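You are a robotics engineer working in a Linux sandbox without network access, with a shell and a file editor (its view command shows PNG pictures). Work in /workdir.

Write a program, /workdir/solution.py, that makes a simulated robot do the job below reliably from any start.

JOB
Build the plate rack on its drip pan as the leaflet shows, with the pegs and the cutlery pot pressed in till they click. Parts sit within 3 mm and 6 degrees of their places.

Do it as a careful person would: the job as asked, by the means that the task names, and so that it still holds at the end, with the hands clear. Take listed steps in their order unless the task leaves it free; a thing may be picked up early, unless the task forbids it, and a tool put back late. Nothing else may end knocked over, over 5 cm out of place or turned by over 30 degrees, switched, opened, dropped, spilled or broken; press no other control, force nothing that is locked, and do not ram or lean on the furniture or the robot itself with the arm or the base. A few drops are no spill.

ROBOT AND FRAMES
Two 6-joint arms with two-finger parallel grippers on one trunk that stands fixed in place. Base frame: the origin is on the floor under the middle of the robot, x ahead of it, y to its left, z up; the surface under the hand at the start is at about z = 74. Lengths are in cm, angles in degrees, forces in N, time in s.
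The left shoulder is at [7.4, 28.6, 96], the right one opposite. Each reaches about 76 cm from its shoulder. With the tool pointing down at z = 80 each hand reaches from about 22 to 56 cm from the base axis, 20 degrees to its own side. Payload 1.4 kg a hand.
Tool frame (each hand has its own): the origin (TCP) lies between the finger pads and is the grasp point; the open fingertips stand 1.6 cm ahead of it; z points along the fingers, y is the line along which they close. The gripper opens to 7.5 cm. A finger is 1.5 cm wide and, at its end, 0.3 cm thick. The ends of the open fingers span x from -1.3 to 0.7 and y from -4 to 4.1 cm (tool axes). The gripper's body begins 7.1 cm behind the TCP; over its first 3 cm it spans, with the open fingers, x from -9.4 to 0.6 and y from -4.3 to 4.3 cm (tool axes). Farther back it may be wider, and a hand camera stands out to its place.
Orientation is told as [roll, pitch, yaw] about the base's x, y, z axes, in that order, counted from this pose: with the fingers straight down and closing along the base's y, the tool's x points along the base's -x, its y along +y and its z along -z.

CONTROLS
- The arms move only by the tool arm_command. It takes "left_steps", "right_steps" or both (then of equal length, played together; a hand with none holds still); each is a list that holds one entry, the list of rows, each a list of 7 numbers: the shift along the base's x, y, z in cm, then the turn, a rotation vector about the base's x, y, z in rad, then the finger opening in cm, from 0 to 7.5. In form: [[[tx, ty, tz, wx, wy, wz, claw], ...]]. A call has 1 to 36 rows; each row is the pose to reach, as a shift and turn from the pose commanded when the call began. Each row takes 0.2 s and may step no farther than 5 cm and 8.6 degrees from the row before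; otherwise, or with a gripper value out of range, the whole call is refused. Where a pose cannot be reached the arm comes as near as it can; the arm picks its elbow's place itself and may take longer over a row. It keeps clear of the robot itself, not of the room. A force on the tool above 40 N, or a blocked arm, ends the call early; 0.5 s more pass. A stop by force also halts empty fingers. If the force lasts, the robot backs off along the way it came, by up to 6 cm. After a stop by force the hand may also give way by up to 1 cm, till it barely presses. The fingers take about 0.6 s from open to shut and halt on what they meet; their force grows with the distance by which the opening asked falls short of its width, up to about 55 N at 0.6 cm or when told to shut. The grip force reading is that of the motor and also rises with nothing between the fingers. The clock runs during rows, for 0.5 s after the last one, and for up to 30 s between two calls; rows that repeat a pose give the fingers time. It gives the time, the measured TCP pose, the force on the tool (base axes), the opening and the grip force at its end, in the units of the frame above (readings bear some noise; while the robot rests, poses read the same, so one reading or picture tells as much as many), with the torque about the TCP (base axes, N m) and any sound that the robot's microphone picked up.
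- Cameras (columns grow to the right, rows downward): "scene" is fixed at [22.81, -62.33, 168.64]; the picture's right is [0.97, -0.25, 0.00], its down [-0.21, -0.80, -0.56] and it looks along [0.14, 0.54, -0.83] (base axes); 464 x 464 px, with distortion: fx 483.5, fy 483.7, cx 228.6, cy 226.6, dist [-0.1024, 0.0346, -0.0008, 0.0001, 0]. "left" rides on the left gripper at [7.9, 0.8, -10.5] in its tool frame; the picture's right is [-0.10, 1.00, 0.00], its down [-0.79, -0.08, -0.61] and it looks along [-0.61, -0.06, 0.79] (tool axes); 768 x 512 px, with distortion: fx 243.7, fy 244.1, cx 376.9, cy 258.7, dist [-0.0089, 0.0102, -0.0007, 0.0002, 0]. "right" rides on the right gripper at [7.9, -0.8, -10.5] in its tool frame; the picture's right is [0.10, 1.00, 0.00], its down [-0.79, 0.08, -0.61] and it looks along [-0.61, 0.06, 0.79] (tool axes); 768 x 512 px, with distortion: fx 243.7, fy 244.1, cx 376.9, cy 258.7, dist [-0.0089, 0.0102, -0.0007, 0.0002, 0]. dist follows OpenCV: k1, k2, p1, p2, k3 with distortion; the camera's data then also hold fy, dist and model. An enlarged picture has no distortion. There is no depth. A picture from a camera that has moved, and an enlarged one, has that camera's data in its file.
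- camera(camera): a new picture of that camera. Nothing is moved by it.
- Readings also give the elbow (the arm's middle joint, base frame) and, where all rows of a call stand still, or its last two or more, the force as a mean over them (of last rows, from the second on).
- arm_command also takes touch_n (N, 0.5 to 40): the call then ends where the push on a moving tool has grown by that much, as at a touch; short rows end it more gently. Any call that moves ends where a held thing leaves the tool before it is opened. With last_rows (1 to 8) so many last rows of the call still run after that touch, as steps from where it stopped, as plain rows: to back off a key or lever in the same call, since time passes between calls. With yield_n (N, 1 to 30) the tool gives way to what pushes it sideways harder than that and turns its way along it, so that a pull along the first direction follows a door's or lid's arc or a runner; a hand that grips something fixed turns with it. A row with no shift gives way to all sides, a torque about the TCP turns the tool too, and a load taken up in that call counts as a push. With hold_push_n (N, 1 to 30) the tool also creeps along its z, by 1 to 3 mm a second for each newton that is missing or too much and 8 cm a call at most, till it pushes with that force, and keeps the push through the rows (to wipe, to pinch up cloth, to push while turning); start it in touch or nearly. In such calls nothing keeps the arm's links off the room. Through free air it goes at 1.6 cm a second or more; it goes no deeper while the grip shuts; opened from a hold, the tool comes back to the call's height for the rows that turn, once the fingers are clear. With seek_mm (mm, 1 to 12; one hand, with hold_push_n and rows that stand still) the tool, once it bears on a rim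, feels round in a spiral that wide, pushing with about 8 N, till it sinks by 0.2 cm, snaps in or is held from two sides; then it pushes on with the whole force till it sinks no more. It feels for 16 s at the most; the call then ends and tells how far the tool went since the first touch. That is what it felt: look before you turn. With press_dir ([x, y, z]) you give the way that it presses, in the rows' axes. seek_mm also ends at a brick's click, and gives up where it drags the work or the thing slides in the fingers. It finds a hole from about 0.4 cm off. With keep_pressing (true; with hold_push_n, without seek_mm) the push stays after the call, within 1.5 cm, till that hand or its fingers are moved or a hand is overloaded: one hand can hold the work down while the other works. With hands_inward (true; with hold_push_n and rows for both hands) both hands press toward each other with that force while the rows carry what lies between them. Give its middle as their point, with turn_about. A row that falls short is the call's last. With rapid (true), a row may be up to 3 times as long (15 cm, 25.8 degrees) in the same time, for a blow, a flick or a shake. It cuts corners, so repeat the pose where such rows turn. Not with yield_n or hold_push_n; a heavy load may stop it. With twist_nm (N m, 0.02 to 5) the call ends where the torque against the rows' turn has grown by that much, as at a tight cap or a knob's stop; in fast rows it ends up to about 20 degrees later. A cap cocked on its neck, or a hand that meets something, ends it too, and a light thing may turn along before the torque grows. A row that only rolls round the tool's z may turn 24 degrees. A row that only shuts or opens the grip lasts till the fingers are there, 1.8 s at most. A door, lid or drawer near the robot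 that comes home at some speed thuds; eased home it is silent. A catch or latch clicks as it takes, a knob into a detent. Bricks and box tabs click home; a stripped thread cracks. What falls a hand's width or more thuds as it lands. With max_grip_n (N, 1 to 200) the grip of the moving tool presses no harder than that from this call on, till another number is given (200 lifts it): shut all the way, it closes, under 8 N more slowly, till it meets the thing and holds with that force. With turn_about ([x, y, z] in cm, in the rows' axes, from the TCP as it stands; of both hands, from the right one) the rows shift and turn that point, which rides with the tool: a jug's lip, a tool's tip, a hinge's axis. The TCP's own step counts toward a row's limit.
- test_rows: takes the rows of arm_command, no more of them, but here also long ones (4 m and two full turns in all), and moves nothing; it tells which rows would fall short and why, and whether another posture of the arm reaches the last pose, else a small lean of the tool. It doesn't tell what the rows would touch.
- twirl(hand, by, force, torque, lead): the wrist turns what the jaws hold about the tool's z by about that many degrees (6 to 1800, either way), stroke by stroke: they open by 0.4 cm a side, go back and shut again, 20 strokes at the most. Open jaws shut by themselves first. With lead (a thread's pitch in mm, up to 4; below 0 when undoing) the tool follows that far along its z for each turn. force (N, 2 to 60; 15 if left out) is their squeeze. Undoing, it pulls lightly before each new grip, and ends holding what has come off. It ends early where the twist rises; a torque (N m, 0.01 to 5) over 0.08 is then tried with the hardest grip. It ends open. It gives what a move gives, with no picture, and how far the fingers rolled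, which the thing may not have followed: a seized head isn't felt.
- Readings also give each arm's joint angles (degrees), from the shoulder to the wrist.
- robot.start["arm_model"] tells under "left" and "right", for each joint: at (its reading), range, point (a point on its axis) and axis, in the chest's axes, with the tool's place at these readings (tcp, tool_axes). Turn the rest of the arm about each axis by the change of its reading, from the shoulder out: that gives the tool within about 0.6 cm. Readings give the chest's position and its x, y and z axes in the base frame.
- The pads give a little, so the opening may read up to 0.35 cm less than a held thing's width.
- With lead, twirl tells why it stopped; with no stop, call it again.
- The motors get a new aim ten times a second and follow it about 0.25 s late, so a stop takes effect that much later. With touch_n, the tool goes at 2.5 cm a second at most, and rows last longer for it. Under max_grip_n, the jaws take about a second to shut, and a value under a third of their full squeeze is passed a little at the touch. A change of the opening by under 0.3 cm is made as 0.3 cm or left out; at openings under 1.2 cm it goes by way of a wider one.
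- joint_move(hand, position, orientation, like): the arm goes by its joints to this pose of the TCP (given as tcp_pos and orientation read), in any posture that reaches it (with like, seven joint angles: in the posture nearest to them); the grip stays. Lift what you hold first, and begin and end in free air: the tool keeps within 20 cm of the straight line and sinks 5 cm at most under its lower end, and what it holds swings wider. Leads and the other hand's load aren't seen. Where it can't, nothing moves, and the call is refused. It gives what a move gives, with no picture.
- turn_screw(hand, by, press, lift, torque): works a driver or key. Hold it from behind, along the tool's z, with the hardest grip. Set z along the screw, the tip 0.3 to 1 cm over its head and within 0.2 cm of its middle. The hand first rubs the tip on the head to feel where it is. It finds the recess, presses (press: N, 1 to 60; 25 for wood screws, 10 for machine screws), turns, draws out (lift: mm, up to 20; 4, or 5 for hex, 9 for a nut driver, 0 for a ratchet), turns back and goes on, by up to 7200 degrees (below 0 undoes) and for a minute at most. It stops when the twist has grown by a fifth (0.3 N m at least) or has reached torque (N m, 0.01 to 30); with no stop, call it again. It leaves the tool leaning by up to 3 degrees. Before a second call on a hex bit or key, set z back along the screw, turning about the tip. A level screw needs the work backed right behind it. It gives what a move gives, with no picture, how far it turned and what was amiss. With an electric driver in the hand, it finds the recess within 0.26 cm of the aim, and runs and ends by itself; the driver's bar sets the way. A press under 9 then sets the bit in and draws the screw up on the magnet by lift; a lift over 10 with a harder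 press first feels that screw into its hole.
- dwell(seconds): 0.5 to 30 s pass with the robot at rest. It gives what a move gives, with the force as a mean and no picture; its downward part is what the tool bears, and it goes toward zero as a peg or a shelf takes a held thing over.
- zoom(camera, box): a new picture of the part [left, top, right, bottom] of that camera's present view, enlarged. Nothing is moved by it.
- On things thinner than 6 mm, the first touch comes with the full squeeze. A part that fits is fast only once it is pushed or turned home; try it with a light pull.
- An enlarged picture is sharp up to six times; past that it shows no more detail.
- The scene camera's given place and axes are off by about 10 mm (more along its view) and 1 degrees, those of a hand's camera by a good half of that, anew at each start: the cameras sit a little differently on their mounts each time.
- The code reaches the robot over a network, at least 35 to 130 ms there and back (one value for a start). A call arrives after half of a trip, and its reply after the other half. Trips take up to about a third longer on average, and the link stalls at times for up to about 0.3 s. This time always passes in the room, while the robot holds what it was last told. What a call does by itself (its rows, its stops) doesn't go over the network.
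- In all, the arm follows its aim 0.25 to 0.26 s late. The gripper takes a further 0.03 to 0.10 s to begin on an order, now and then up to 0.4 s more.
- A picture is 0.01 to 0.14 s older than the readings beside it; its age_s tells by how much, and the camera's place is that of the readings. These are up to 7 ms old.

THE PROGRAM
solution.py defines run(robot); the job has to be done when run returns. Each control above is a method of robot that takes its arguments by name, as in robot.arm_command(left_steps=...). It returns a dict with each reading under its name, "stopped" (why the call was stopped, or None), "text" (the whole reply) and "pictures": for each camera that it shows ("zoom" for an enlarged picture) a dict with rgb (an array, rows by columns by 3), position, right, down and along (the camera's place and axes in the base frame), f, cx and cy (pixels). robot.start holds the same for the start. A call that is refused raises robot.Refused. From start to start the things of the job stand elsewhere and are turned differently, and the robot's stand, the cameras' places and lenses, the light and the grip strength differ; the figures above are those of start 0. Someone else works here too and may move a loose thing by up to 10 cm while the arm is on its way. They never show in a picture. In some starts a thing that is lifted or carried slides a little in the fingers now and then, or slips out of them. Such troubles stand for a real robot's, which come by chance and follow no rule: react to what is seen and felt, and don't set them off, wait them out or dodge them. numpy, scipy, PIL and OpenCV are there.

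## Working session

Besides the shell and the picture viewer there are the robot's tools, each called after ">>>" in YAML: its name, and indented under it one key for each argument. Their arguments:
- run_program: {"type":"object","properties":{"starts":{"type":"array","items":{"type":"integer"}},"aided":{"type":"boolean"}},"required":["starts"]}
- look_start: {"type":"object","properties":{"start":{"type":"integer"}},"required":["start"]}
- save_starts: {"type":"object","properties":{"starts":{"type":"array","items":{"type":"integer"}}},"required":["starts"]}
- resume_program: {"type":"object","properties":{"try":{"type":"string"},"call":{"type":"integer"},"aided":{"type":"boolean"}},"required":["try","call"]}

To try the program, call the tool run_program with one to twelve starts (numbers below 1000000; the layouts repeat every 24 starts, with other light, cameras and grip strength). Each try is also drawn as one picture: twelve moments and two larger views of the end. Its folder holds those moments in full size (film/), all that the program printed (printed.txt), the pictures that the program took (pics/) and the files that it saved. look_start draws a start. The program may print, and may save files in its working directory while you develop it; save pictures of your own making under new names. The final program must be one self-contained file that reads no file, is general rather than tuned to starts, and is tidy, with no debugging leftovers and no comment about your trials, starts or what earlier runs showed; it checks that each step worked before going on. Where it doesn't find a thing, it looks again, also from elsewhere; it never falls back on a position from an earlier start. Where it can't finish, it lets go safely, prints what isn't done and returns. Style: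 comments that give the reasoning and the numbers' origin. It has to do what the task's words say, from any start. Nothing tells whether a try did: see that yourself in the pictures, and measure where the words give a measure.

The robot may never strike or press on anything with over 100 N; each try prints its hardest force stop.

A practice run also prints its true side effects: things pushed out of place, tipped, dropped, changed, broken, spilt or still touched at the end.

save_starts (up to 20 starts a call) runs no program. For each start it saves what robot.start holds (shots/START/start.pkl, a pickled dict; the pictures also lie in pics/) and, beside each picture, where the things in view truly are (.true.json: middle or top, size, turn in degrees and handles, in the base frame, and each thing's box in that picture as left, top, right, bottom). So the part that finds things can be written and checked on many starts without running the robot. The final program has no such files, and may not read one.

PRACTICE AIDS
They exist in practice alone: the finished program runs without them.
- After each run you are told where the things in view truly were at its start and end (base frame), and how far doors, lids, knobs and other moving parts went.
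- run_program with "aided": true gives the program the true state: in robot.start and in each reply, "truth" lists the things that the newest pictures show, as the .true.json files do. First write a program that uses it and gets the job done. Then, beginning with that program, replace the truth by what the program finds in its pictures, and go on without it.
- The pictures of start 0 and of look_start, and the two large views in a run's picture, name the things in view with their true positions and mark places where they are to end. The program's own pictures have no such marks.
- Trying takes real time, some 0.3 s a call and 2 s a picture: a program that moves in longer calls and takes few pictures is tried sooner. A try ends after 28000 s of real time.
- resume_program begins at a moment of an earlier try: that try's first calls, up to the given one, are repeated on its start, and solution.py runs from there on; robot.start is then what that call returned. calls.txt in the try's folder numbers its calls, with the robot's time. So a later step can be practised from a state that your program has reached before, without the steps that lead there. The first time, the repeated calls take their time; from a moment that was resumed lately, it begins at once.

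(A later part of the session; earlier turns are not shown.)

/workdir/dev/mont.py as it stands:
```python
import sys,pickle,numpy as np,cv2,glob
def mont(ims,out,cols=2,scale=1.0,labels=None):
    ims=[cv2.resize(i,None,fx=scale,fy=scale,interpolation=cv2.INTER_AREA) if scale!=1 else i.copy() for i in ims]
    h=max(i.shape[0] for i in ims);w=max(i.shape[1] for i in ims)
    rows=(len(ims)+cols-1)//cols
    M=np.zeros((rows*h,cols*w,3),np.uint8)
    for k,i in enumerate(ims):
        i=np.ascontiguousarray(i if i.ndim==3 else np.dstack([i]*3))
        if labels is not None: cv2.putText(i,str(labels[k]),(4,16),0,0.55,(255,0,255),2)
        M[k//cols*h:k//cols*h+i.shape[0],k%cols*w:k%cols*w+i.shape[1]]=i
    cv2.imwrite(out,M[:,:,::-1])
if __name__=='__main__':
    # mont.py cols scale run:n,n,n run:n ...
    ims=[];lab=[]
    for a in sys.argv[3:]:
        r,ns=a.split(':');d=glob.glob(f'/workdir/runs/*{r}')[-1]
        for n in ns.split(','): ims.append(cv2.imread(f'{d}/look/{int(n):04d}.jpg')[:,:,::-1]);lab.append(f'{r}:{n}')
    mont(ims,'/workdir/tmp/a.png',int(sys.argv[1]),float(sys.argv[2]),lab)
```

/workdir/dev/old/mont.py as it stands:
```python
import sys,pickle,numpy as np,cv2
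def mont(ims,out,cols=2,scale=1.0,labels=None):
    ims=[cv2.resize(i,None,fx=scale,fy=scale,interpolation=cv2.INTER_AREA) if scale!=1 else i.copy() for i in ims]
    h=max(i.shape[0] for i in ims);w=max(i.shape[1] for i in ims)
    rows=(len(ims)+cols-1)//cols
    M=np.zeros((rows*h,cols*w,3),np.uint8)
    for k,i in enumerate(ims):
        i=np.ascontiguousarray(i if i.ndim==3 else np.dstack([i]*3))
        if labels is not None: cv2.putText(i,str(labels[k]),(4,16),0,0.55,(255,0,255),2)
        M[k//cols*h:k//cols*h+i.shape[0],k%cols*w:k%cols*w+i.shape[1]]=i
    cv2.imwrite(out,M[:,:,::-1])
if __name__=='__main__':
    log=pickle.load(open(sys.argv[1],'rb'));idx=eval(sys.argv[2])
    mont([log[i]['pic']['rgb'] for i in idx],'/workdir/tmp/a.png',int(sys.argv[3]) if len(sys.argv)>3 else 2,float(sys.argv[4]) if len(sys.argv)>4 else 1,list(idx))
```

>>> run_program:
  starts: [12,13,14,15,16,17,18,19,20,21,22,23]

```text
start 12: the program ran to its end; ended at 952 s after 701 calls; force stops 0; side effects: none; picture: runs/025_start12/film.png
truly, at the start (base frame, cm): drip pan middle [36.6, 5.3, 74.7], turned 84.0 degrees; rack foot middle [37.3, 27.1, 76.6], turned -89.0 degrees; rack foot middle [37.3, 32.3, 76.6], turned -89.0 degrees; plain rail middle [41.2, 37.8, 75.7], turned 1.0 degrees; plain rail middle [41.2, 43.4, 75.7], turned 1.0 degrees; green rail middle [43.1, 55.4, 75.4], turned 153.0 degrees; long peg middle [54.0, -17.3, 80.7], turned -89.0 degrees; long peg middle [54.1, -23.3, 80.7], turned -89.0 degrees; long peg middle [54.1, -29.3, 80.7], turned -89.0 degrees; long peg middle [54.2, -35.3, 80.7], turned -89.0 degrees; long peg middle [47.8, -17.3, 80.7], turned -89.0 degrees; long peg middle [47.9, -23.3, 80.7], turned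 -89.0 degrees; long peg middle [47.9, -29.3, 80.7], turned -89.0 degrees; long peg middle [48.0, -35.3, 80.7], turned -89.0 degrees; short peg middle [41.5, -17.4, 78.7], turned -89.0 degrees; short peg middle [41.6, -23.4, 78.7], turned -89.0 degrees
truly, at the end (base frame, cm): drip pan middle [36.6, 5.3, 74.7], turned 83.0 degrees; rack foot middle [35.4, -6.6, 76.2], turned -97.0 degrees; rack foot middle [38.1, 17.3, 76.2], turned -96.0 degrees; plain rail middle [43.5, 4.6, 77.5], turned -96.0 degrees; plain rail middle [36.7, 5.3, 77.5], turned -96.0 degrees; green rail middle [30.0, 6.1, 77.5], turned -97.0 degrees; long peg middle [37.5, 12.8, 83.0], turned -45.0 degrees; long peg middle [35.9, -2.1, 83.0], turned -66.0 degrees; long peg middle [36.4, 2.9, 83.0], turned -46.0 degrees; long peg middle [44.3, 12.0, 83.0], turned -36.0 degrees; long peg middle [42.7, -2.9, 83.0], turned -76.0 degrees; long peg middle [37.0, 7.8, 83.0], turned -47.0 degrees; long peg middle [43.2, 2.1, 83.1], turned -56.0 degrees; long peg middle [43.8, 7.0, 83.0], turned -36.0 degrees; short peg middle [29.7, 3.6, 81.0], turned -56.0 degrees; short peg middle [30.3, 8.6, 81.0], turned -47.0 degrees
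back rail: the plain rail did not show where expected
The rack is built.
end 701 calls 952 s 44 min

start 13: the program ran to its end; ended at 1172 s after 850 calls; force stops 0; side effects: none; picture: runs/025_start13/film.png
truly, at the start (base frame, cm): drip pan middle [47.0, 9.8, 74.7], turned -177.0 degrees; rack foot middle [46.0, 30.4, 76.6], turned -91.0 degrees; rack foot middle [46.2, 35.6, 76.6], turned -91.0 degrees; plain rail middle [50.3, 40.9, 75.7], turned -1.0 degrees; plain rail middle [44.8, 54.2, 75.7], turned -172.0 degrees; green rail middle [53.9, 63.8, 74.9], turned 172.0 degrees; long peg middle [63.2, -13.6, 80.7], turned -92.0 degrees; long peg middle [62.9, -19.6, 80.7], turned -92.0 degrees; long peg middle [62.7, -25.5, 80.7], turned -92.0 degrees; long peg middle [62.4, -31.5, 80.7], turned -92.0 degrees; long peg middle [57.0, -13.3, 80.7], turned -92.0 degrees; long peg middle [56.7, -19.3, 80.7], turned -92.0 degrees; long peg middle [56.5, -25.3, 80.7], turned -92.0 degrees; long peg middle [56.2, -31.3, 80.7], turned -92.0 degrees; short peg middle [50.7, -13.0, 78.7], turned -92.0 degrees; short peg middle [50.4, -19.0, 78.7], turned -92.0 degrees
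truly, at the end (base frame, cm): drip pan middle [47.0, 9.8, 74.7], turned -177.0 degrees; rack foot middle [35.0, 9.3, 76.2], turned -177.0 degrees; rack foot middle [59.0, 10.3, 76.2], turned -177.0 degrees; plain rail middle [46.6, 16.5, 77.5], turned 2.0 degrees; plain rail middle [47.0, 9.7, 77.5], turned -178.0 degrees; green rail middle [47.4, 3.0, 77.5], turned 2.0 degrees; long peg middle [39.5, 9.4, 83.0], turned -67.0 degrees; long peg middle [49.1, 16.6, 83.0], turned -59.0 degrees; long peg middle [44.5, 9.6, 83.0], turned -48.0 degrees; long peg middle [54.1, 16.8, 83.1], turned -48.0 degrees; long peg middle [54.5, 10.0, 83.0], turned -76.0 degrees; long peg middle [44.1, 16.4, 83.0], turned -48.0 degrees; long peg middle [49.5, 9.8, 83.0], turned -47.0 degrees; long peg middle [39.2, 16.2, 83.0], turned -38.0 degrees; short peg middle [49.9, 3.1, 81.0], turned -77.0 degrees; short peg middle [44.9, 2.9, 81.0], turned -68.0 degrees
left foot: the left foot is not seated
right foot: the right foot is not seated
The rack is built.
end 850 calls 1172 s 50 min

start 14: the program ran to its end; ended at 939 s after 683 calls; force stops 0; side effects: none; picture: runs/025_start14/film.png
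truly, at the start (base frame, cm): drip pan middle [43.8, -0.1, 74.7], turned -89.0 degrees; rack foot middle [42.1, 21.8, 76.6], turned -85.0 degrees; rack foot middle [35.0, 27.7, 76.6], turned -93.0 degrees; plain rail middle [35.0, 33.1, 75.7], turned -4.0 degrees; plain rail middle [39.6, 38.4, 75.7], turned -3.0 degrees; green rail middle [37.0, 47.6, 75.5], turned -20.0 degrees; long peg middle [53.2, -22.3, 80.7], turned -87.0 degrees; long peg middle [53.5, -28.3, 80.7], turned -87.0 degrees; long peg middle [53.8, -34.3, 80.7], turned -87.0 degrees; long peg middle [54.1, -40.3, 80.7], turned -87.0 degrees; long peg middle [47.0, -22.6, 80.7], turned -87.0 degrees; long peg middle [47.3, -28.6, 80.7], turned -87.0 degrees; long peg middle [47.6, -34.5, 80.7], turned -87.0 degrees; long peg middle [47.9, -40.5, 80.7], turned -87.0 degrees; short peg middle [40.7, -22.9, 78.7], turned -87.0 degrees; short peg middle [41.0, -28.8, 78.7], turned -87.0 degrees
truly, at the end (base frame, cm): drip pan middle [43.8, -0.1, 74.7], turned -89.0 degrees; rack foot middle [44.1, -12.1, 76.2], turned -89.0 degrees; rack foot middle [43.6, 11.9, 76.2], turned -89.0 degrees; plain rail middle [43.8, -0.1, 77.5], turned -89.0 degrees; plain rail middle [50.6, 0.0, 77.5], turned -89.0 degrees; green rail middle [37.0, -0.3, 77.5], turned -89.0 degrees; long peg middle [43.9, -2.6, 83.0], turned -68.0 degrees; long peg middle [50.5, 7.5, 83.0], turned -49.0 degrees; long peg middle [43.8, 2.4, 83.0], turned -48.0 degrees; long peg middle [44.0, -7.6, 83.0], turned -40.0 degrees; long peg middle [50.8, -7.5, 83.0], turned -69.0 degrees; long peg middle [50.7, -2.5, 83.0], turned -59.0 degrees; long peg middle [50.6, 2.5, 83.0], turned -48.0 degrees; long peg middle [43.7,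 7.4, 83.0], turned -29.0 degrees; short peg middle [37.0, 2.2, 81.0], turned -49.0 degrees; short peg middle [36.9, 7.2, 81.0], turned -29.0 degrees
long peg in hole 1 of the back rail: the long peg did not show where expected
The rack is built.
end 683 calls 939 s 44 min

start 15: the program ran to its end; ended at 1072 s after 853 calls; force stops 0; side effects: none; picture: runs/025_start15/film.png
truly, at the start (base frame, cm): drip pan middle [37.9, -2.8, 74.7], turned -1.0 degrees; rack foot middle [36.4, 20.9, 76.5], turned -73.0 degrees; rack foot middle [33.8, 29.1, 76.6], turned -91.0 degrees; plain rail middle [37.9, 34.5, 75.7], turned -1.0 degrees; plain rail middle [37.9, 40.1, 75.7], turned -1.0 degrees; green rail middle [37.7, 49.5, 75.4], turned -174.0 degrees; long peg middle [54.2, -22.8, 80.7], turned -91.0 degrees; long peg middle [54.0, -28.8, 80.7], turned -91.0 degrees; long peg middle [53.9, -34.8, 80.7], turned -91.0 degrees; long peg middle [53.8, -40.8, 80.7], turned -91.0 degrees; long peg middle [48.0, -22.7, 80.7], turned -91.0 degrees; long peg middle [47.9, -28.7, 80.7], turned -91.0 degrees; long peg middle [47.7, -34.7, 80.7], turned -91.0 degrees; long peg middle [47.6, -40.7, 80.7], turned -91.0 degrees; short peg middle [41.7, -22.5, 78.7], turned -91.0 degrees; short peg middle [41.6, -28.5, 78.7], turned -91.0 degrees
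truly, at the end (base frame, cm): drip pan middle [37.9, -2.8, 74.7], turned -1.0 degrees; rack foot middle [50.0, -2.9, 76.2], turned 179.0 degrees; rack foot middle [26.0, -2.6, 76.2], turned 179.0 degrees; plain rail middle [38.0, 4.1, 77.5], turned -1.0 degrees; plain rail middle [38.0, -2.8, 77.5], turned -1.0 degrees; green rail middle [38.0, -9.5, 77.5], turned -1.0 degrees; long peg middle [45.5, -2.8, 83.0], turned -72.0 degrees; long peg middle [40.5, -2.8, 83.0], turned -31.0 degrees; long peg middle [30.5, -2.7, 83.0], turned -30.0 degrees; long peg middle [35.5, -2.7, 83.1], turned -20.0 degrees; long peg middle [45.5, 4.0, 83.0], turned -62.0 degrees; long peg middle [40.5, 4.0, 83.0], turned -31.0 degrees; long peg middle [30.5, 4.1, 83.0], turned -20.0 degrees; long peg middle [35.5, 4.1, 83.0], turned -20.0 degrees; short peg middle [40.5, -9.5, 81.0], turned -71.0 degrees; short peg middle [35.5, -9.5, 81.0], turned -51.0 degrees
All parts were fitted, but not seen in place at the end: left foot
end 853 calls 1072 s 51 min

start 16: the program ran to its end; ended at 1037 s after 779 calls; force stops 0; side effects: none; picture: runs/025_start16/film.png
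truly, at the start (base frame, cm): drip pan middle [45.7, 0.5, 74.7], turned -85.0 degrees; rack foot middle [42.1, 22.2, 76.6], turned -89.0 degrees; rack foot middle [42.0, 27.4, 76.6], turned -89.0 degrees; plain rail middle [46.0, 32.8, 75.7], turned 1.0 degrees; plain rail middle [45.9, 38.4, 75.7], turned 1.0 degrees; green rail middle [43.9, 53.7, 74.9], turned -25.0 degrees; long peg middle [57.5, -22.0, 80.7], turned -90.0 degrees; long peg middle [57.5, -28.0, 80.7], turned -90.0 degrees; long peg middle [57.5, -34.0, 80.7], turned -90.0 degrees; long peg middle [57.5, -40.0, 80.7], turned -90.0 degrees; long peg middle [51.3, -22.0, 80.7], turned -90.0 degrees; long peg middle [51.3, -28.0, 80.7], turned -90.0 degrees; long peg middle [51.3, -34.0, 80.7], turned -90.0 degrees; long peg middle [51.3, -40.0, 80.7], turned -90.0 degrees; short peg middle [45.0, -22.0, 78.7], turned -90.0 degrees; short peg middle [45.0, -28.0, 78.7], turned -90.0 degrees
truly, at the end (base frame, cm): drip pan middle [45.7, 0.5, 74.7], turned -85.0 degrees; rack foot middle [46.8, -11.4, 76.2], turned -86.0 degrees; rack foot middle [44.9, 12.5, 76.2], turned -85.0 degrees; plain rail middle [45.9, 0.6, 77.5], turned -85.0 degrees; plain rail middle [52.6, 1.1, 77.5], turned -85.0 degrees; green rail middle [39.0, 0.1, 77.5], turned -85.0 degrees; long peg middle [46.5, -6.8, 83.0], turned -66.0 degrees; long peg middle [46.1, -1.9, 83.0], turned -66.0 degrees; long peg middle [45.7, 3.1, 83.0], turned -55.0 degrees; long peg middle [52.4, 3.6, 83.0], turned -45.0 degrees; long peg middle [53.2, -6.4, 83.0], turned -76.0 degrees; long peg middle [45.3, 8.1, 83.0], turned -45.0 degrees; long peg middle [52.8, -1.4, 83.0], turned -55.0 degrees; long peg middle [52.0, 8.6, 83.0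], turned -34.0 degrees; short peg middle [39.3, -2.4, 81.0], turned -45.0 degrees; short peg middle [38.8, 2.5, 81.1], turned -48.0 degrees
back rail: the left arm stopped: stopped in row 7 (left hand): the held thing left the tool; the commanded pose is now the measured one
The rack is built.
end 779 calls 1037 s 46 min

start 17: the program ran to its end; ended at 959 s after 720 calls; force stops 0; side effects: none; picture: runs/025_start17/film.png
truly, at the start (base frame, cm): drip pan middle [41.7, 6.1, 74.7], turned -93.0 degrees; rack foot middle [23.4, 0.4, 75.8], turned 173.0 degrees; rack foot middle [33.8, 32.2, 76.6], turned -89.0 degrees; plain rail middle [40.4, 37.2, 75.7], turned 3.0 degrees; plain rail middle [37.7, 43.3, 75.7], turned 1.0 degrees; green rail middle [35.7, 55.1, 75.3], turned 16.0 degrees; long peg middle [54.2, -17.9, 80.7], turned -92.0 degrees; long peg middle [54.0, -23.9, 80.7], turned -92.0 degrees; long peg middle [53.8, -29.9, 80.7], turned -92.0 degrees; long peg middle [53.6, -35.9, 80.7], turned -92.0 degrees; long peg middle [48.0, -17.7, 80.7], turned -92.0 degrees; long peg middle [47.8, -23.7, 80.7], turned -92.0 degrees; long peg middle [47.6, -29.7, 80.7], turned -92.0 degrees; long peg middle [47.4, -35.6, 80.7], turned -92.0 degrees; short peg middle [41.7, -17.4, 78.7], turned -92.0 degrees; short peg middle [41.5, -23.4, 78.7], turned -92.0 degrees
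truly, at the end (base frame, cm): drip pan middle [41.8, 6.1, 74.7], turned -93.0 degrees; rack foot middle [41.3, -5.9, 76.2], turned 87.0 degrees; rack foot middle [42.4, 18.1, 76.2], turned -93.0 degrees; plain rail middle [48.7, 5.8, 77.5], turned -93.0 degrees; plain rail middle [41.9, 6.1, 77.5], turned -93.0 degrees; green rail middle [35.1, 6.5, 77.5], turned -93.0 degrees; long peg middle [41.5, -1.4, 83.0], turned -64.0 degrees; long peg middle [42.2, 13.6, 83.0], turned -53.0 degrees; long peg middle [49.0, 13.3, 83.0], turned -43.0 degrees; long peg middle [41.7, 3.6, 83.0], turned -43.0 degrees; long peg middle [42.0, 8.6, 83.0], turned -62.0 degrees; long peg middle [48.8, 8.3, 83.0], turned -63.0 degrees; long peg middle [48.5, 3.3, 83.0], turned -52.0 degrees; long peg middle [48.3, -1.7, 83.0], turned -52.0 degrees; short peg middle [35.5, 14.0, 81.0], turned -49.0 degrees; short peg middle [35.0, 4.0, 81.0], turned -53.0 degrees
back rail: the plain rail did not show where expected
The rack is built.
end 720 calls 959 s 46 min

start 18: the program ran to its end; ended at 959 s after 728 calls; force stops 0; side effects: none; picture: runs/025_start18/film.png
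truly, at the start (base frame, cm): drip pan middle [45.2, 15.7, 74.7], turned 0.0 degrees; rack foot middle [35.5, 41.6, 76.6], turned 104.0 degrees; rack foot middle [56.4, 41.9, 76.6], turned 93.0 degrees; plain rail middle [46.4, 47.9, 75.7], turned -1.0 degrees; plain rail middle [46.5, 53.5, 75.7], turned -1.0 degrees; green rail middle [41.8, 64.0, 75.5], turned 23.0 degrees; long peg middle [58.9, -8.6, 80.7], turned -98.0 degrees; long peg middle [58.0, -14.6, 80.7], turned -98.0 degrees; long peg middle [57.2, -20.5, 80.7], turned -98.0 degrees; long peg middle [56.3, -26.5, 80.7], turned -98.0 degrees; long peg middle [52.8, -7.7, 80.7], turned -98.0 degrees; long peg middle [51.9, -13.7, 80.7], turned -98.0 degrees; long peg middle [51.0, -19.6, 80.7], turned -98.0 degrees; long peg middle [50.1, -25.5, 80.7], turned -98.0 degrees; short peg middle [46.5, -6.8, 78.7], turned -98.0 degrees; short peg middle [45.7, -12.8, 78.7], turned -98.0 degrees
truly, at the end (base frame, cm): drip pan middle [45.2, 15.7, 74.7], turned 0.0 degrees; rack foot middle [33.3, 15.6, 76.2], turned 0.0 degrees; rack foot middle [57.3, 15.6, 76.2], turned 0.0 degrees; plain rail middle [45.3, 22.4, 77.5], turned 0.0 degrees; plain rail middle [45.3, 15.6, 77.5], turned 0.0 degrees; green rail middle [45.4, 8.8, 77.5], turned 0.0 degrees; long peg middle [52.8, 15.5, 83.0], turned -60.0 degrees; long peg middle [47.8, 15.6, 83.0], turned -59.0 degrees; long peg middle [37.8, 22.4, 83.0], turned -50.0 degrees; long peg middle [42.8, 22.4, 83.1], turned -52.0 degrees; long peg middle [52.8, 22.3, 83.0], turned -70.0 degrees; long peg middle [47.8, 22.3, 83.0], turned -59.0 degrees; long peg middle [42.8, 15.6, 83.0], turned -60.0 degrees; long peg middle [37.8, 15.6, 83.0], turned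 -40.0 degrees; short peg middle [47.9, 8.8, 81.0], turned -55.0 degrees; short peg middle [42.9, 8.8, 81.0], turned -80.0 degrees
The rack is built.
end 728 calls 958 s 48 min

start 19: the program ran to its end; ended at 929 s after 691 calls; force stops 0; side effects: none; picture: runs/025_start19/film.png
truly, at the start (base frame, cm): drip pan middle [34.6, 12.4, 74.7], turned -91.0 degrees; rack foot middle [31.0, 32.2, 76.6], turned -90.0 degrees; rack foot middle [31.0, 37.4, 76.6], turned -90.0 degrees; plain rail middle [35.0, 42.8, 75.7], turned 0.0 degrees; plain rail middle [35.0, 48.4, 75.7], turned 0.0 degrees; green rail middle [42.6, 63.5, 74.9], turned 24.0 degrees; long peg middle [47.4, -10.8, 80.7], turned -88.0 degrees; long peg middle [47.5, -16.8, 80.7], turned -88.0 degrees; long peg middle [47.7, -22.8, 80.7], turned -88.0 degrees; long peg middle [47.9, -28.7, 80.7], turned -88.0 degrees; long peg middle [41.2, -10.9, 80.7], turned -88.0 degrees; long peg middle [41.3, -16.9, 80.7], turned -88.0 degrees; long peg middle [41.5, -22.9, 80.7], turned -88.0 degrees; long peg middle [41.7, -28.9, 80.7], turned -88.0 degrees; short peg middle [34.9, -11.1, 78.7], turned -88.0 degrees; short peg middle [35.0, -17.1, 78.7], turned -88.0 degrees
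truly, at the end (base frame, cm): drip pan middle [34.7, 12.4, 74.7], turned -91.0 degrees; rack foot middle [34.9, 24.4, 76.2], turned -91.0 degrees; rack foot middle [34.6, 0.4, 76.2], turned -90.0 degrees; plain rail middle [41.5, 12.4, 77.5], turned -91.0 degrees; plain rail middle [34.8, 12.4, 77.5], turned -91.0 degrees; green rail middle [28.0, 12.5, 77.5], turned -90.0 degrees; long peg middle [34.8, 19.9, 83.0], turned -49.0 degrees; long peg middle [34.7, 4.9, 83.0], turned -80.0 degrees; long peg middle [34.7, 9.9, 83.0], turned -41.0 degrees; long peg middle [41.5, 14.9, 83.0], turned -41.0 degrees; long peg middle [41.6, 19.9, 83.0], turned -51.0 degrees; long peg middle [34.8, 14.9, 83.0], turned -50.0 degrees; long peg middle [41.4, 4.9, 83.1], turned -61.0 degrees; long peg middle [41.5, 9.9, 83.0], turned -41.0 degrees; short peg middle [28.0, 20.0, 81.0], turned -51.0 degrees; short peg middle [28.0, 10.0, 81.0], turned -50.0 degrees
front rail: the left arm stopped: stopped in row 1 (left hand): the held thing left the tool; the commanded pose is now the measured one
The rack is built.
end 691 calls 929 s 44 min

start 20: the program ran to its end; ended at 1006 s after 773 calls; force stops 0; side effects: none; picture: runs/025_start20/film.png
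truly, at the start (base frame, cm): drip pan middle [42.2, 9.8, 74.7], turned -91.0 degrees; rack foot middle [36.0, 32.2, 76.6], turned -90.0 degrees; rack foot middle [36.0, 37.4, 76.6], turned -90.0 degrees; plain rail middle [40.0, 42.8, 75.7], turned 0.0 degrees; plain rail middle [40.0, 48.4, 75.7], turned 0.0 degrees; green rail middle [42.8, 63.8, 74.9], turned -8.0 degrees; long peg middle [52.5, -12.0, 80.7], turned -90.0 degrees; long peg middle [52.5, -18.0, 80.7], turned -90.0 degrees; long peg middle [52.5, -24.0, 80.7], turned -90.0 degrees; long peg middle [52.5, -30.0, 80.7], turned -90.0 degrees; long peg middle [46.3, -12.0, 80.7], turned -90.0 degrees; long peg middle [46.3, -18.0, 80.7], turned -90.0 degrees; long peg middle [46.3, -24.0, 80.7], turned -90.0 degrees; long peg middle [46.3, -30.0, 80.7], turned -90.0 degrees; short peg middle [40.0, -12.0, 78.7], turned -90.0 degrees; short peg middle [40.0, -18.0, 78.7], turned -90.0 degrees
truly, at the end (base frame, cm): drip pan middle [42.2, 9.8, 74.7], turned -91.0 degrees; rack foot middle [42.5, 21.8, 76.2], turned -91.0 degrees; rack foot middle [42.1, -2.2, 76.2], turned -91.0 degrees; plain rail middle [49.1, 9.7, 77.5], turned -91.0 degrees; plain rail middle [42.3, 9.8, 77.5], turned -91.0 degrees; green rail middle [35.4, 9.9, 77.5], turned -91.0 degrees; long peg middle [49.1, 12.2, 83.0], turned -60.0 degrees; long peg middle [42.3, 12.3, 83.0], turned -51.0 degrees; long peg middle [42.4, 17.3, 83.0], turned -52.0 degrees; long peg middle [49.0, 7.2, 83.0], turned -51.0 degrees; long peg middle [49.2, 17.2, 83.1], turned -63.0 degrees; long peg middle [42.1, 2.3, 83.0], turned -80.0 degrees; long peg middle [42.2, 7.3, 83.0], turned -51.0 degrees; long peg middle [48.9, 2.2, 83.0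], turned -60.0 degrees; short peg middle [35.6, 17.4, 81.0], turned -63.0 degrees; short peg middle [35.4, 7.4, 81.0], turned -60.0 degrees
right foot: the foot did not show where expected
The rack is built.
end 773 calls 1006 s 47 min

start 21: the program ran to its end; ended at 1012 s after 734 calls; force stops 0; side effects: none; picture: runs/025_start21/film.png
truly, at the start (base frame, cm): drip pan middle [49.5, 16.4, 74.7], turned -89.0 degrees; rack foot middle [41.1, 37.2, 76.6], turned -92.0 degrees; rack foot middle [41.3, 42.4, 76.6], turned -92.0 degrees; plain rail middle [45.5, 47.7, 75.7], turned -2.0 degrees; plain rail middle [45.7, 53.3, 75.7], turned -2.0 degrees; green rail middle [49.2, 65.0, 75.4], turned -157.0 degrees; long peg middle [59.4, -7.4, 80.7], turned -94.0 degrees; long peg middle [58.9, -13.4, 80.7], turned -94.0 degrees; long peg middle [58.5, -19.4, 80.7], turned -94.0 degrees; long peg middle [58.1, -25.4, 80.7], turned -94.0 degrees; long peg middle [53.2, -7.0, 80.7], turned -94.0 degrees; long peg middle [52.7, -13.0, 80.7], turned -94.0 degrees; long peg middle [52.3, -18.9, 80.7], turned -94.0 degrees; long peg middle [51.9, -24.9, 80.7], turned -94.0 degrees; short peg middle [46.9, -6.5, 78.7], turned -94.0 degrees; short peg middle [46.5, -12.5, 78.7], turned -94.0 degrees
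truly, at the end (base frame, cm): drip pan middle [49.5, 16.4, 74.7], turned -89.0 degrees; rack foot middle [49.3, 28.4, 76.2], turned -89.0 degrees; rack foot middle [49.8, 4.4, 76.2], turned -89.0 degrees; plain rail middle [56.4, 16.5, 77.5], turned -89.0 degrees; plain rail middle [49.5, 16.3, 77.5], turned -89.0 degrees; green rail middle [42.7, 16.2, 77.5], turned -89.0 degrees; long peg middle [56.4, 14.0, 83.1], turned -69.0 degrees; long peg middle [49.7, 8.8, 83.0], turned -68.0 degrees; long peg middle [49.5, 18.8, 83.0], turned -57.0 degrees; long peg middle [56.5, 9.0, 83.0], turned -60.0 degrees; long peg middle [56.2, 24.0, 83.0], turned -68.0 degrees; long peg middle [56.3, 19.0, 83.1], turned -56.0 degrees; long peg middle [49.4, 23.8, 83.1], turned -56.0 degrees; long peg middle [49.6, 13.8, 83.0], turned -59.0 degrees; short peg middle [42.5, 23.7, 81.0], turned -58.0 degrees; short peg middle [42.7, 18.7, 81.0], turned -68.0 degrees
front rail: the left arm stopped: stopped in row 4 (left hand): the held thing left the tool; the commanded pose is now the measured one
front rail: the left arm stopped: stopped in row 10 (left hand): the held thing left the tool; the commanded pose is now the measured one
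The rack is built.
end 734 calls 1012 s 47 min

start 22: the program ran to its end; ended at 831 s after 630 calls; force stops 0; side effects: none; picture: runs/025_start22/film.png
truly, at the start (base frame, cm): drip pan middle [34.2, -1.6, 74.7], turned -176.0 degrees; rack foot middle [28.5, 18.3, 76.3], turned 57.0 degrees; rack foot middle [29.0, 29.6, 76.6], turned -95.0 degrees; plain rail middle [33.4, 34.7, 75.7], turned -5.0 degrees; plain rail middle [33.9, 40.2, 75.7], turned -5.0 degrees; green rail middle [28.7, 49.9, 75.5], turned -23.0 degrees; long peg middle [47.5, -22.0, 80.7], turned -90.0 degrees; long peg middle [47.5, -28.0, 80.7], turned -90.0 degrees; long peg middle [47.5, -34.0, 80.7], turned -90.0 degrees; long peg middle [47.5, -40.0, 80.7], turned -90.0 degrees; long peg middle [41.3, -22.0, 80.7], turned -90.0 degrees; long peg middle [41.3, -28.0, 80.7], turned -90.0 degrees; long peg middle [41.3, -34.0, 80.7], turned -90.0 degrees; long peg middle [41.3, -40.0, 80.7], turned -90.0 degrees; short peg middle [35.0, -22.0, 78.7], turned -90.0 degrees; short peg middle [35.0, -28.0, 78.7], turned -90.0 degrees
truly, at the end (base frame, cm): drip pan middle [34.2, -1.6, 74.7], turned -176.0 degrees; rack foot middle [46.2, -0.8, 76.2], turned 3.0 degrees; rack foot middle [22.3, -2.5, 76.2], turned -176.0 degrees; plain rail middle [33.8, 5.1, 77.5], turned 4.0 degrees; plain rail middle [34.3, -1.6, 77.5], turned 4.0 degrees; green rail middle [34.7, -8.4, 77.5], turned 4.0 degrees; long peg middle [26.4, 4.6, 83.0], turned -36.0 degrees; long peg middle [36.8, -1.4, 83.1], turned -26.0 degrees; long peg middle [31.8, -1.8, 83.0], turned -16.0 degrees; long peg middle [26.8, -2.1, 83.0], turned -15.0 degrees; long peg middle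 [41.3, 5.7, 83.0], turned -57.0 degrees; long peg middle [36.3, 5.3, 83.0], turned -26.0 degrees; long peg middle [31.4, 5.0, 83.0], turned -15.0 degrees; long peg middle [41.7, -1.1, 83.0], turned -36.0 degrees; short peg middle [32.2, -8.5, 81.0], turned -67.0 degrees; short peg middle [27.2, -8.9, 81.0], turned -65.0 degrees
The rack is built.
end 630 calls 831 s 41 min

start 23: the program ran to its end; ended at 860 s after 618 calls; force stops 0; side effects: none; picture: runs/025_start23/film.png
truly, at the start (base frame, cm): drip pan middle [39.1, 8.5, 74.7], turned 0.0 degrees; rack foot middle [50.5, 30.6, 76.6], turned 48.0 degrees; rack foot middle [44.5, 64.2, 75.8], turned 96.0 degrees; plain rail middle [40.0, 42.8, 75.7], turned 0.0 degrees; plain rail middle [40.0, 48.4, 75.7], turned 0.0 degrees; green rail middle [40.0, 54.0, 75.7], turned 0.0 degrees; long peg middle [54.5, -14.3, 80.7], turned -95.0 degrees; long peg middle [53.9, -20.2, 80.7], turned -95.0 degrees; long peg middle [53.4, -26.2, 80.7], turned -95.0 degrees; long peg middle [52.9, -32.2, 80.7], turned -95.0 degrees; long peg middle [48.3, -13.7, 80.7], turned -95.0 degrees; long peg middle [47.8, -19.7, 80.7], turned -95.0 degrees; long peg middle [47.2, -25.7, 80.7], turned -95.0 degrees; long peg middle [46.7, -31.6, 80.7], turned -95.0 degrees; short peg middle [42.0, -13.1, 78.7], turned -95.0 degrees; short peg middle [41.5, -19.1, 78.7], turned -95.0 degrees
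truly, at the end (base frame, cm): drip pan middle [39.1, 8.5, 74.7], turned 0.0 degrees; rack foot middle [27.2, 8.6, 76.2], turned 0.0 degrees; rack foot middle [51.2, 8.5, 76.2], turned 0.0 degrees; plain rail middle [39.2, 15.3, 77.5], turned 0.0 degrees; plain rail middle [39.2, 8.5, 77.5], turned 0.0 degrees; green rail middle [39.2, 1.8, 77.5], turned 0.0 degrees; long peg middle [36.7, 8.5, 83.0], turned -59.0 degrees; long peg middle [31.7, 8.5, 83.0], turned -51.0 degrees; long peg middle [46.7, 8.5, 83.0], turned -62.0 degrees; long peg middle [36.7, 15.3, 83.0], turned -41.0 degrees; long peg middle [46.7, 15.3, 83.0], turned -69.0 degrees; long peg middle [41.7, 8.5, 83.0], turned -70.0 degrees; long peg middle [41.7, 15.3, 83.0], turned -50.0 degrees; long peg middle [31.7, 15.3, 83.0], turned -30.0 degrees; short peg middle [31.8, 1.8, 81.0], turned -80.0 degrees; short peg middle [41.7, 1.8, 81.0], turned -67.0 degrees
All parts were fitted, but not seen in place at the end: left foot, back rail
end 618 calls 860 s 42 min
```

```bash
cd /workdir; ls runs/025_start12 runs/025_start12/film; python - <<'E'
import cv2,glob,numpy as np
print(cv2.imread('runs/025_start12/film.png').shape)
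for f in sorted(glob.glob('runs/025_start12/film/*')): print(f,cv2.imread(f).shape if f.endswith(('png','jpg')) else '')
E
```

```text
runs/025_start12:
calls.pkl
calls.txt
film
film.png
log.txt
look
pics
printed.txt
snap
solution.py

runs/025_start12/film:
00_0s.png
01_36s.png
02_87s.png
03_127s.png
04_164s.png
05_236s.png
06_297s.png
07_409s.png
08_507s.png
09_702s.png
10_824s.png
11_952s.png
(1000, 1280, 3)
runs/025_start12/film/00_0s.png (400, 640, 3)
runs/025_start12/film/01_36s.png (400, 640, 3)
runs/025_start12/film/02_87s.png (400, 640, 3)
runs/025_start12/film/03_127s.png (400, 640, 3)
runs/025_start12/film/04_164s.png (400, 640, 3)
runs/025_start12/film/05_236s.png (400, 640, 3)
runs/025_start12/film/06_297s.png (400, 640, 3)
runs/025_start12/film/07_409s.png (400, 640, 3)
runs/025_start12/film/08_507s.png (400, 640, 3)
runs/025_start12/film/09_702s.png (400, 640, 3)
runs/025_start12/film/10_824s.png (400, 640, 3)
runs/025_start12/film/11_952s.png (400, 640, 3)
```

View /workdir/runs/025_start15/film.png

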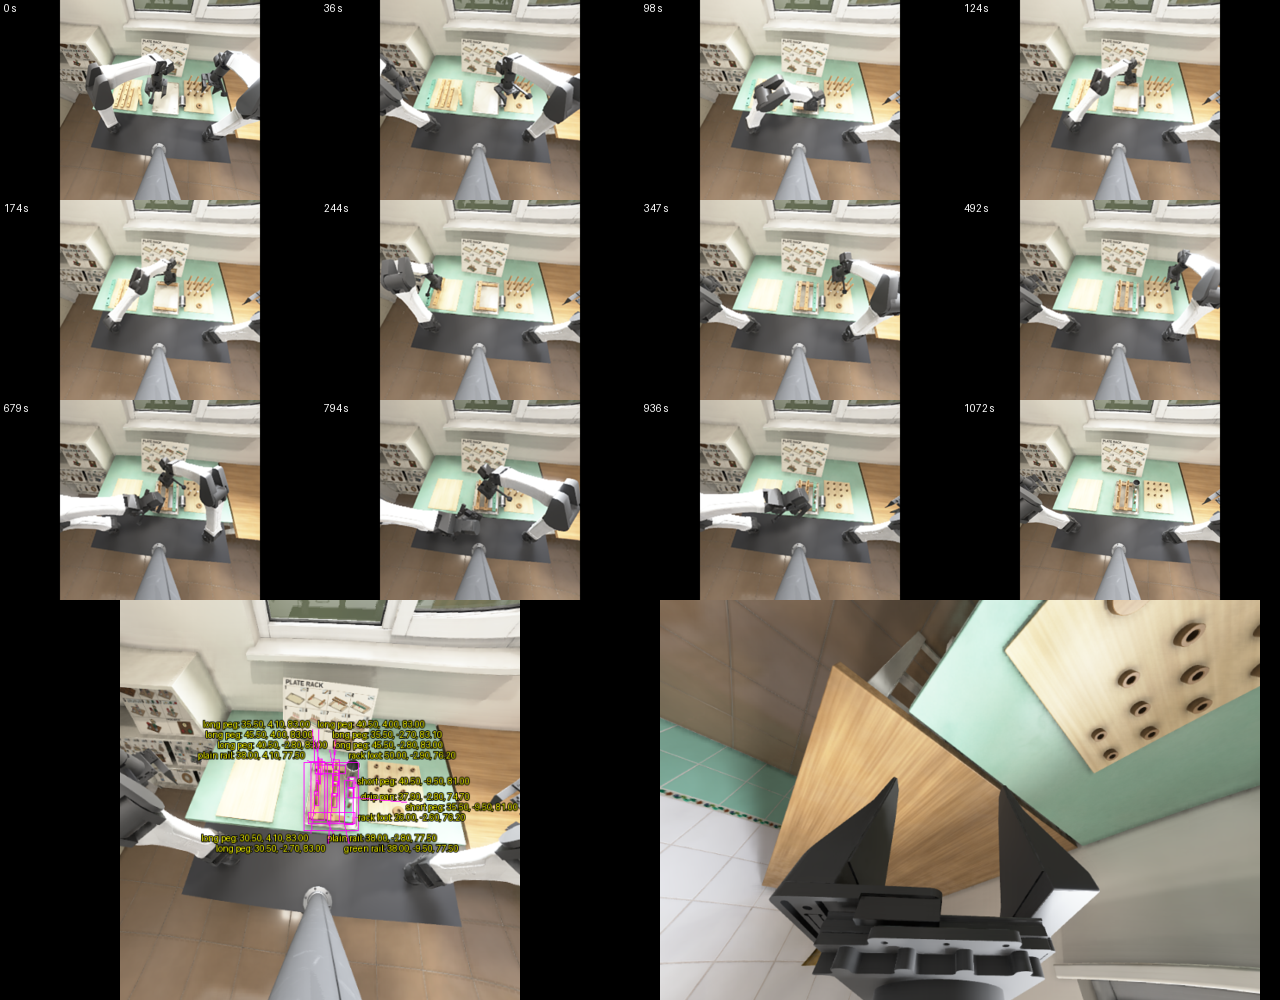

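```bash
cd /workdir; for r in runs/025_*; do echo $r snaps $(grep -c "heard: snap" $r/log.txt) pressTrue $(grep -c "press -> True" $r/log.txt) pressFalse $(grep -c "press -> False" $r/log.txt) lowerFalse $(grep -c "lower -> False" $r/log.txt) thud $(grep -c thud $r/log.txt); done; python - <<'E'
import glob,cv2,sys
sys.path.insert(0,'dev')
from mont import mont
ims=[];ns=[]
for r in sorted(glob.glob('runs/025_*')):
    f=sorted(glob.glob(r+'/pics/*'));f=[x for x in f if x.endswith(('png','jpg'))]
    ims.append(cv2.imread(f[-1])[:,:,::-1]);ns.append(r[-2:]);
print(f[-3:],len(f))
mont(ims,'tmp/a.png',3,.66,ns)
E
```

```text
runs/025_start12 snaps 12 pressTrue 12 pressFalse 0 lowerFalse 3 thud 0
runs/025_start13 snaps 12 pressTrue 12 pressFalse 0 lowerFalse 7 thud 0
runs/025_start14 snaps 12 pressTrue 12 pressFalse 0 lowerFalse 2 thud 0
runs/025_start15 snaps 12 pressTrue 12 pressFalse 4 lowerFalse 8 thud 0
runs/025_start16 snaps 12 pressTrue 12 pressFalse 0 lowerFalse 8 thud 0
runs/025_start17 snaps 11 pressTrue 11 pressFalse 3 lowerFalse 0 thud 0
runs/025_start18 snaps 11 pressTrue 11 pressFalse 4 lowerFalse 1 thud 0
runs/025_start19 snaps 12 pressTrue 12 pressFalse 0 lowerFalse 2 thud 0
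runs/025_start20 snaps 12 pressTrue 12 pressFalse 0 lowerFalse 4 thud 0
runs/025_start21 snaps 12 pressTrue 12 pressFalse 1 lowerFalse 1 thud 0
runs/025_start22 snaps 12 pressTrue 12 pressFalse 0 lowerFalse 0 thud 0
runs/025_start23 snaps 12 pressTrue 12 pressFalse 0 lowerFalse 0 thud 0
['runs/025_start23/pics/654_zoom.png', 'runs/025_start23/pics/663_zoom.png', 'runs/025_start23/pics/666_zoom.png'] 268
```

View /workdir/tmp/a.png

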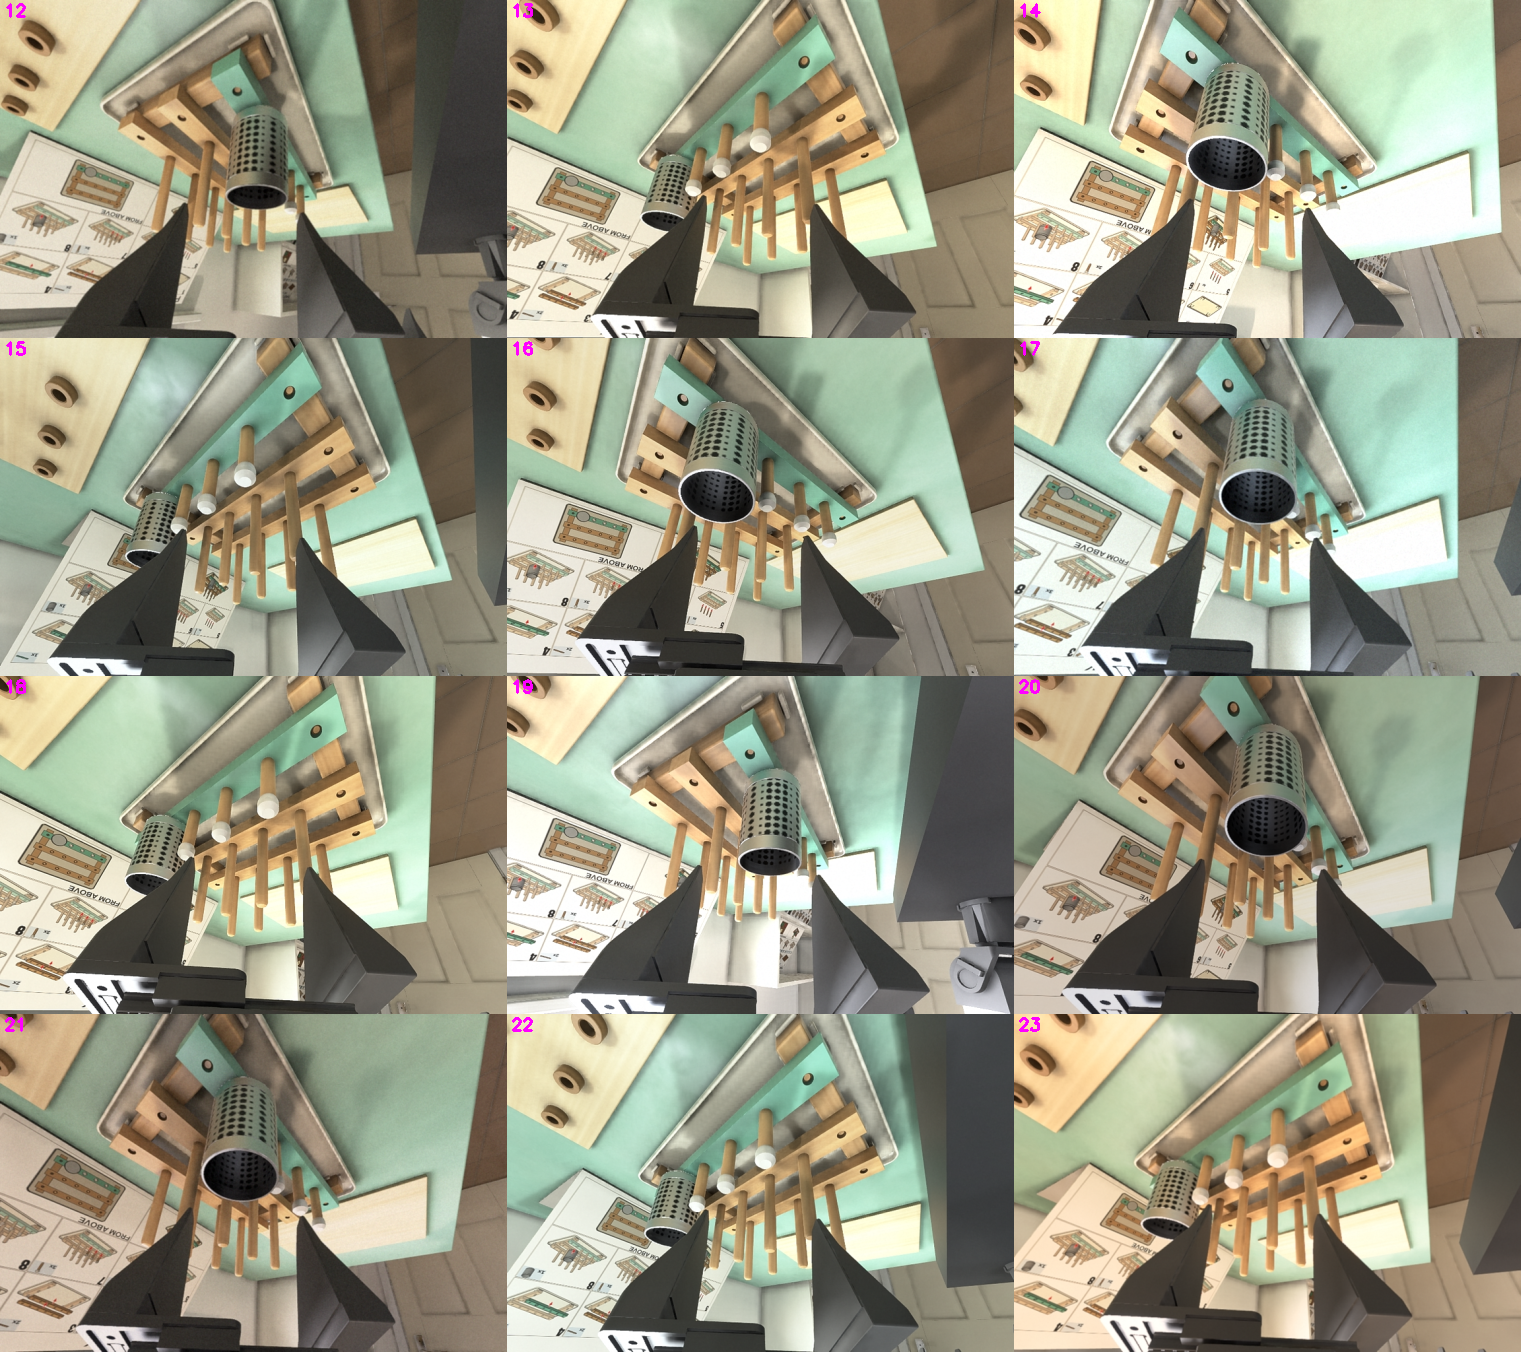

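```bash
cd /workdir; for s in 17 18; do echo == $s; grep -n "press -> False\|\] t[0-9]* fit " runs/025_start$s/log.txt | grep -B1 "press -> False" | cut -c1-150; done
```

```text
== 17
419:[395] t555 fit long peg in hole 2 of the middle rail long peg
440:   press -> False [[0.08, 0.15, 1.17]] tilt 0.1 F [-4.2 -3.8 -0.8] 
--
569:[525] t704 fit short peg in hole 1 of the front rail short peg
613:   press -> False [[0.23, 0.18, 0.14]] tilt 0.4 F [-2.8 -4.1  5.1] 
637:   press -> False [[0.11, 0.22, 0.15]] tilt 0.6 F [0.7 0.7 7.2] 
== 18
630:[561] t752 fit short peg in hole 1 of the front rail short peg
670:   press -> False [[0.14, 0.15, -0.25]] tilt 0.5 F [-4.2 -2.6  7.8] 
694:   press -> False [[0.11, 0.02, 0.26]] tilt 0.3 F [-2.  -1.7  4.5] 
718:   press -> False [[0.07, 0.12, 0.24]] tilt 0.8 F [-3.1 -2.7  3.3] 
742:   press -> False [[0.38, 0.4, -0.25]] tilt 1.1 F [-1.   0.1  3.5] 
```

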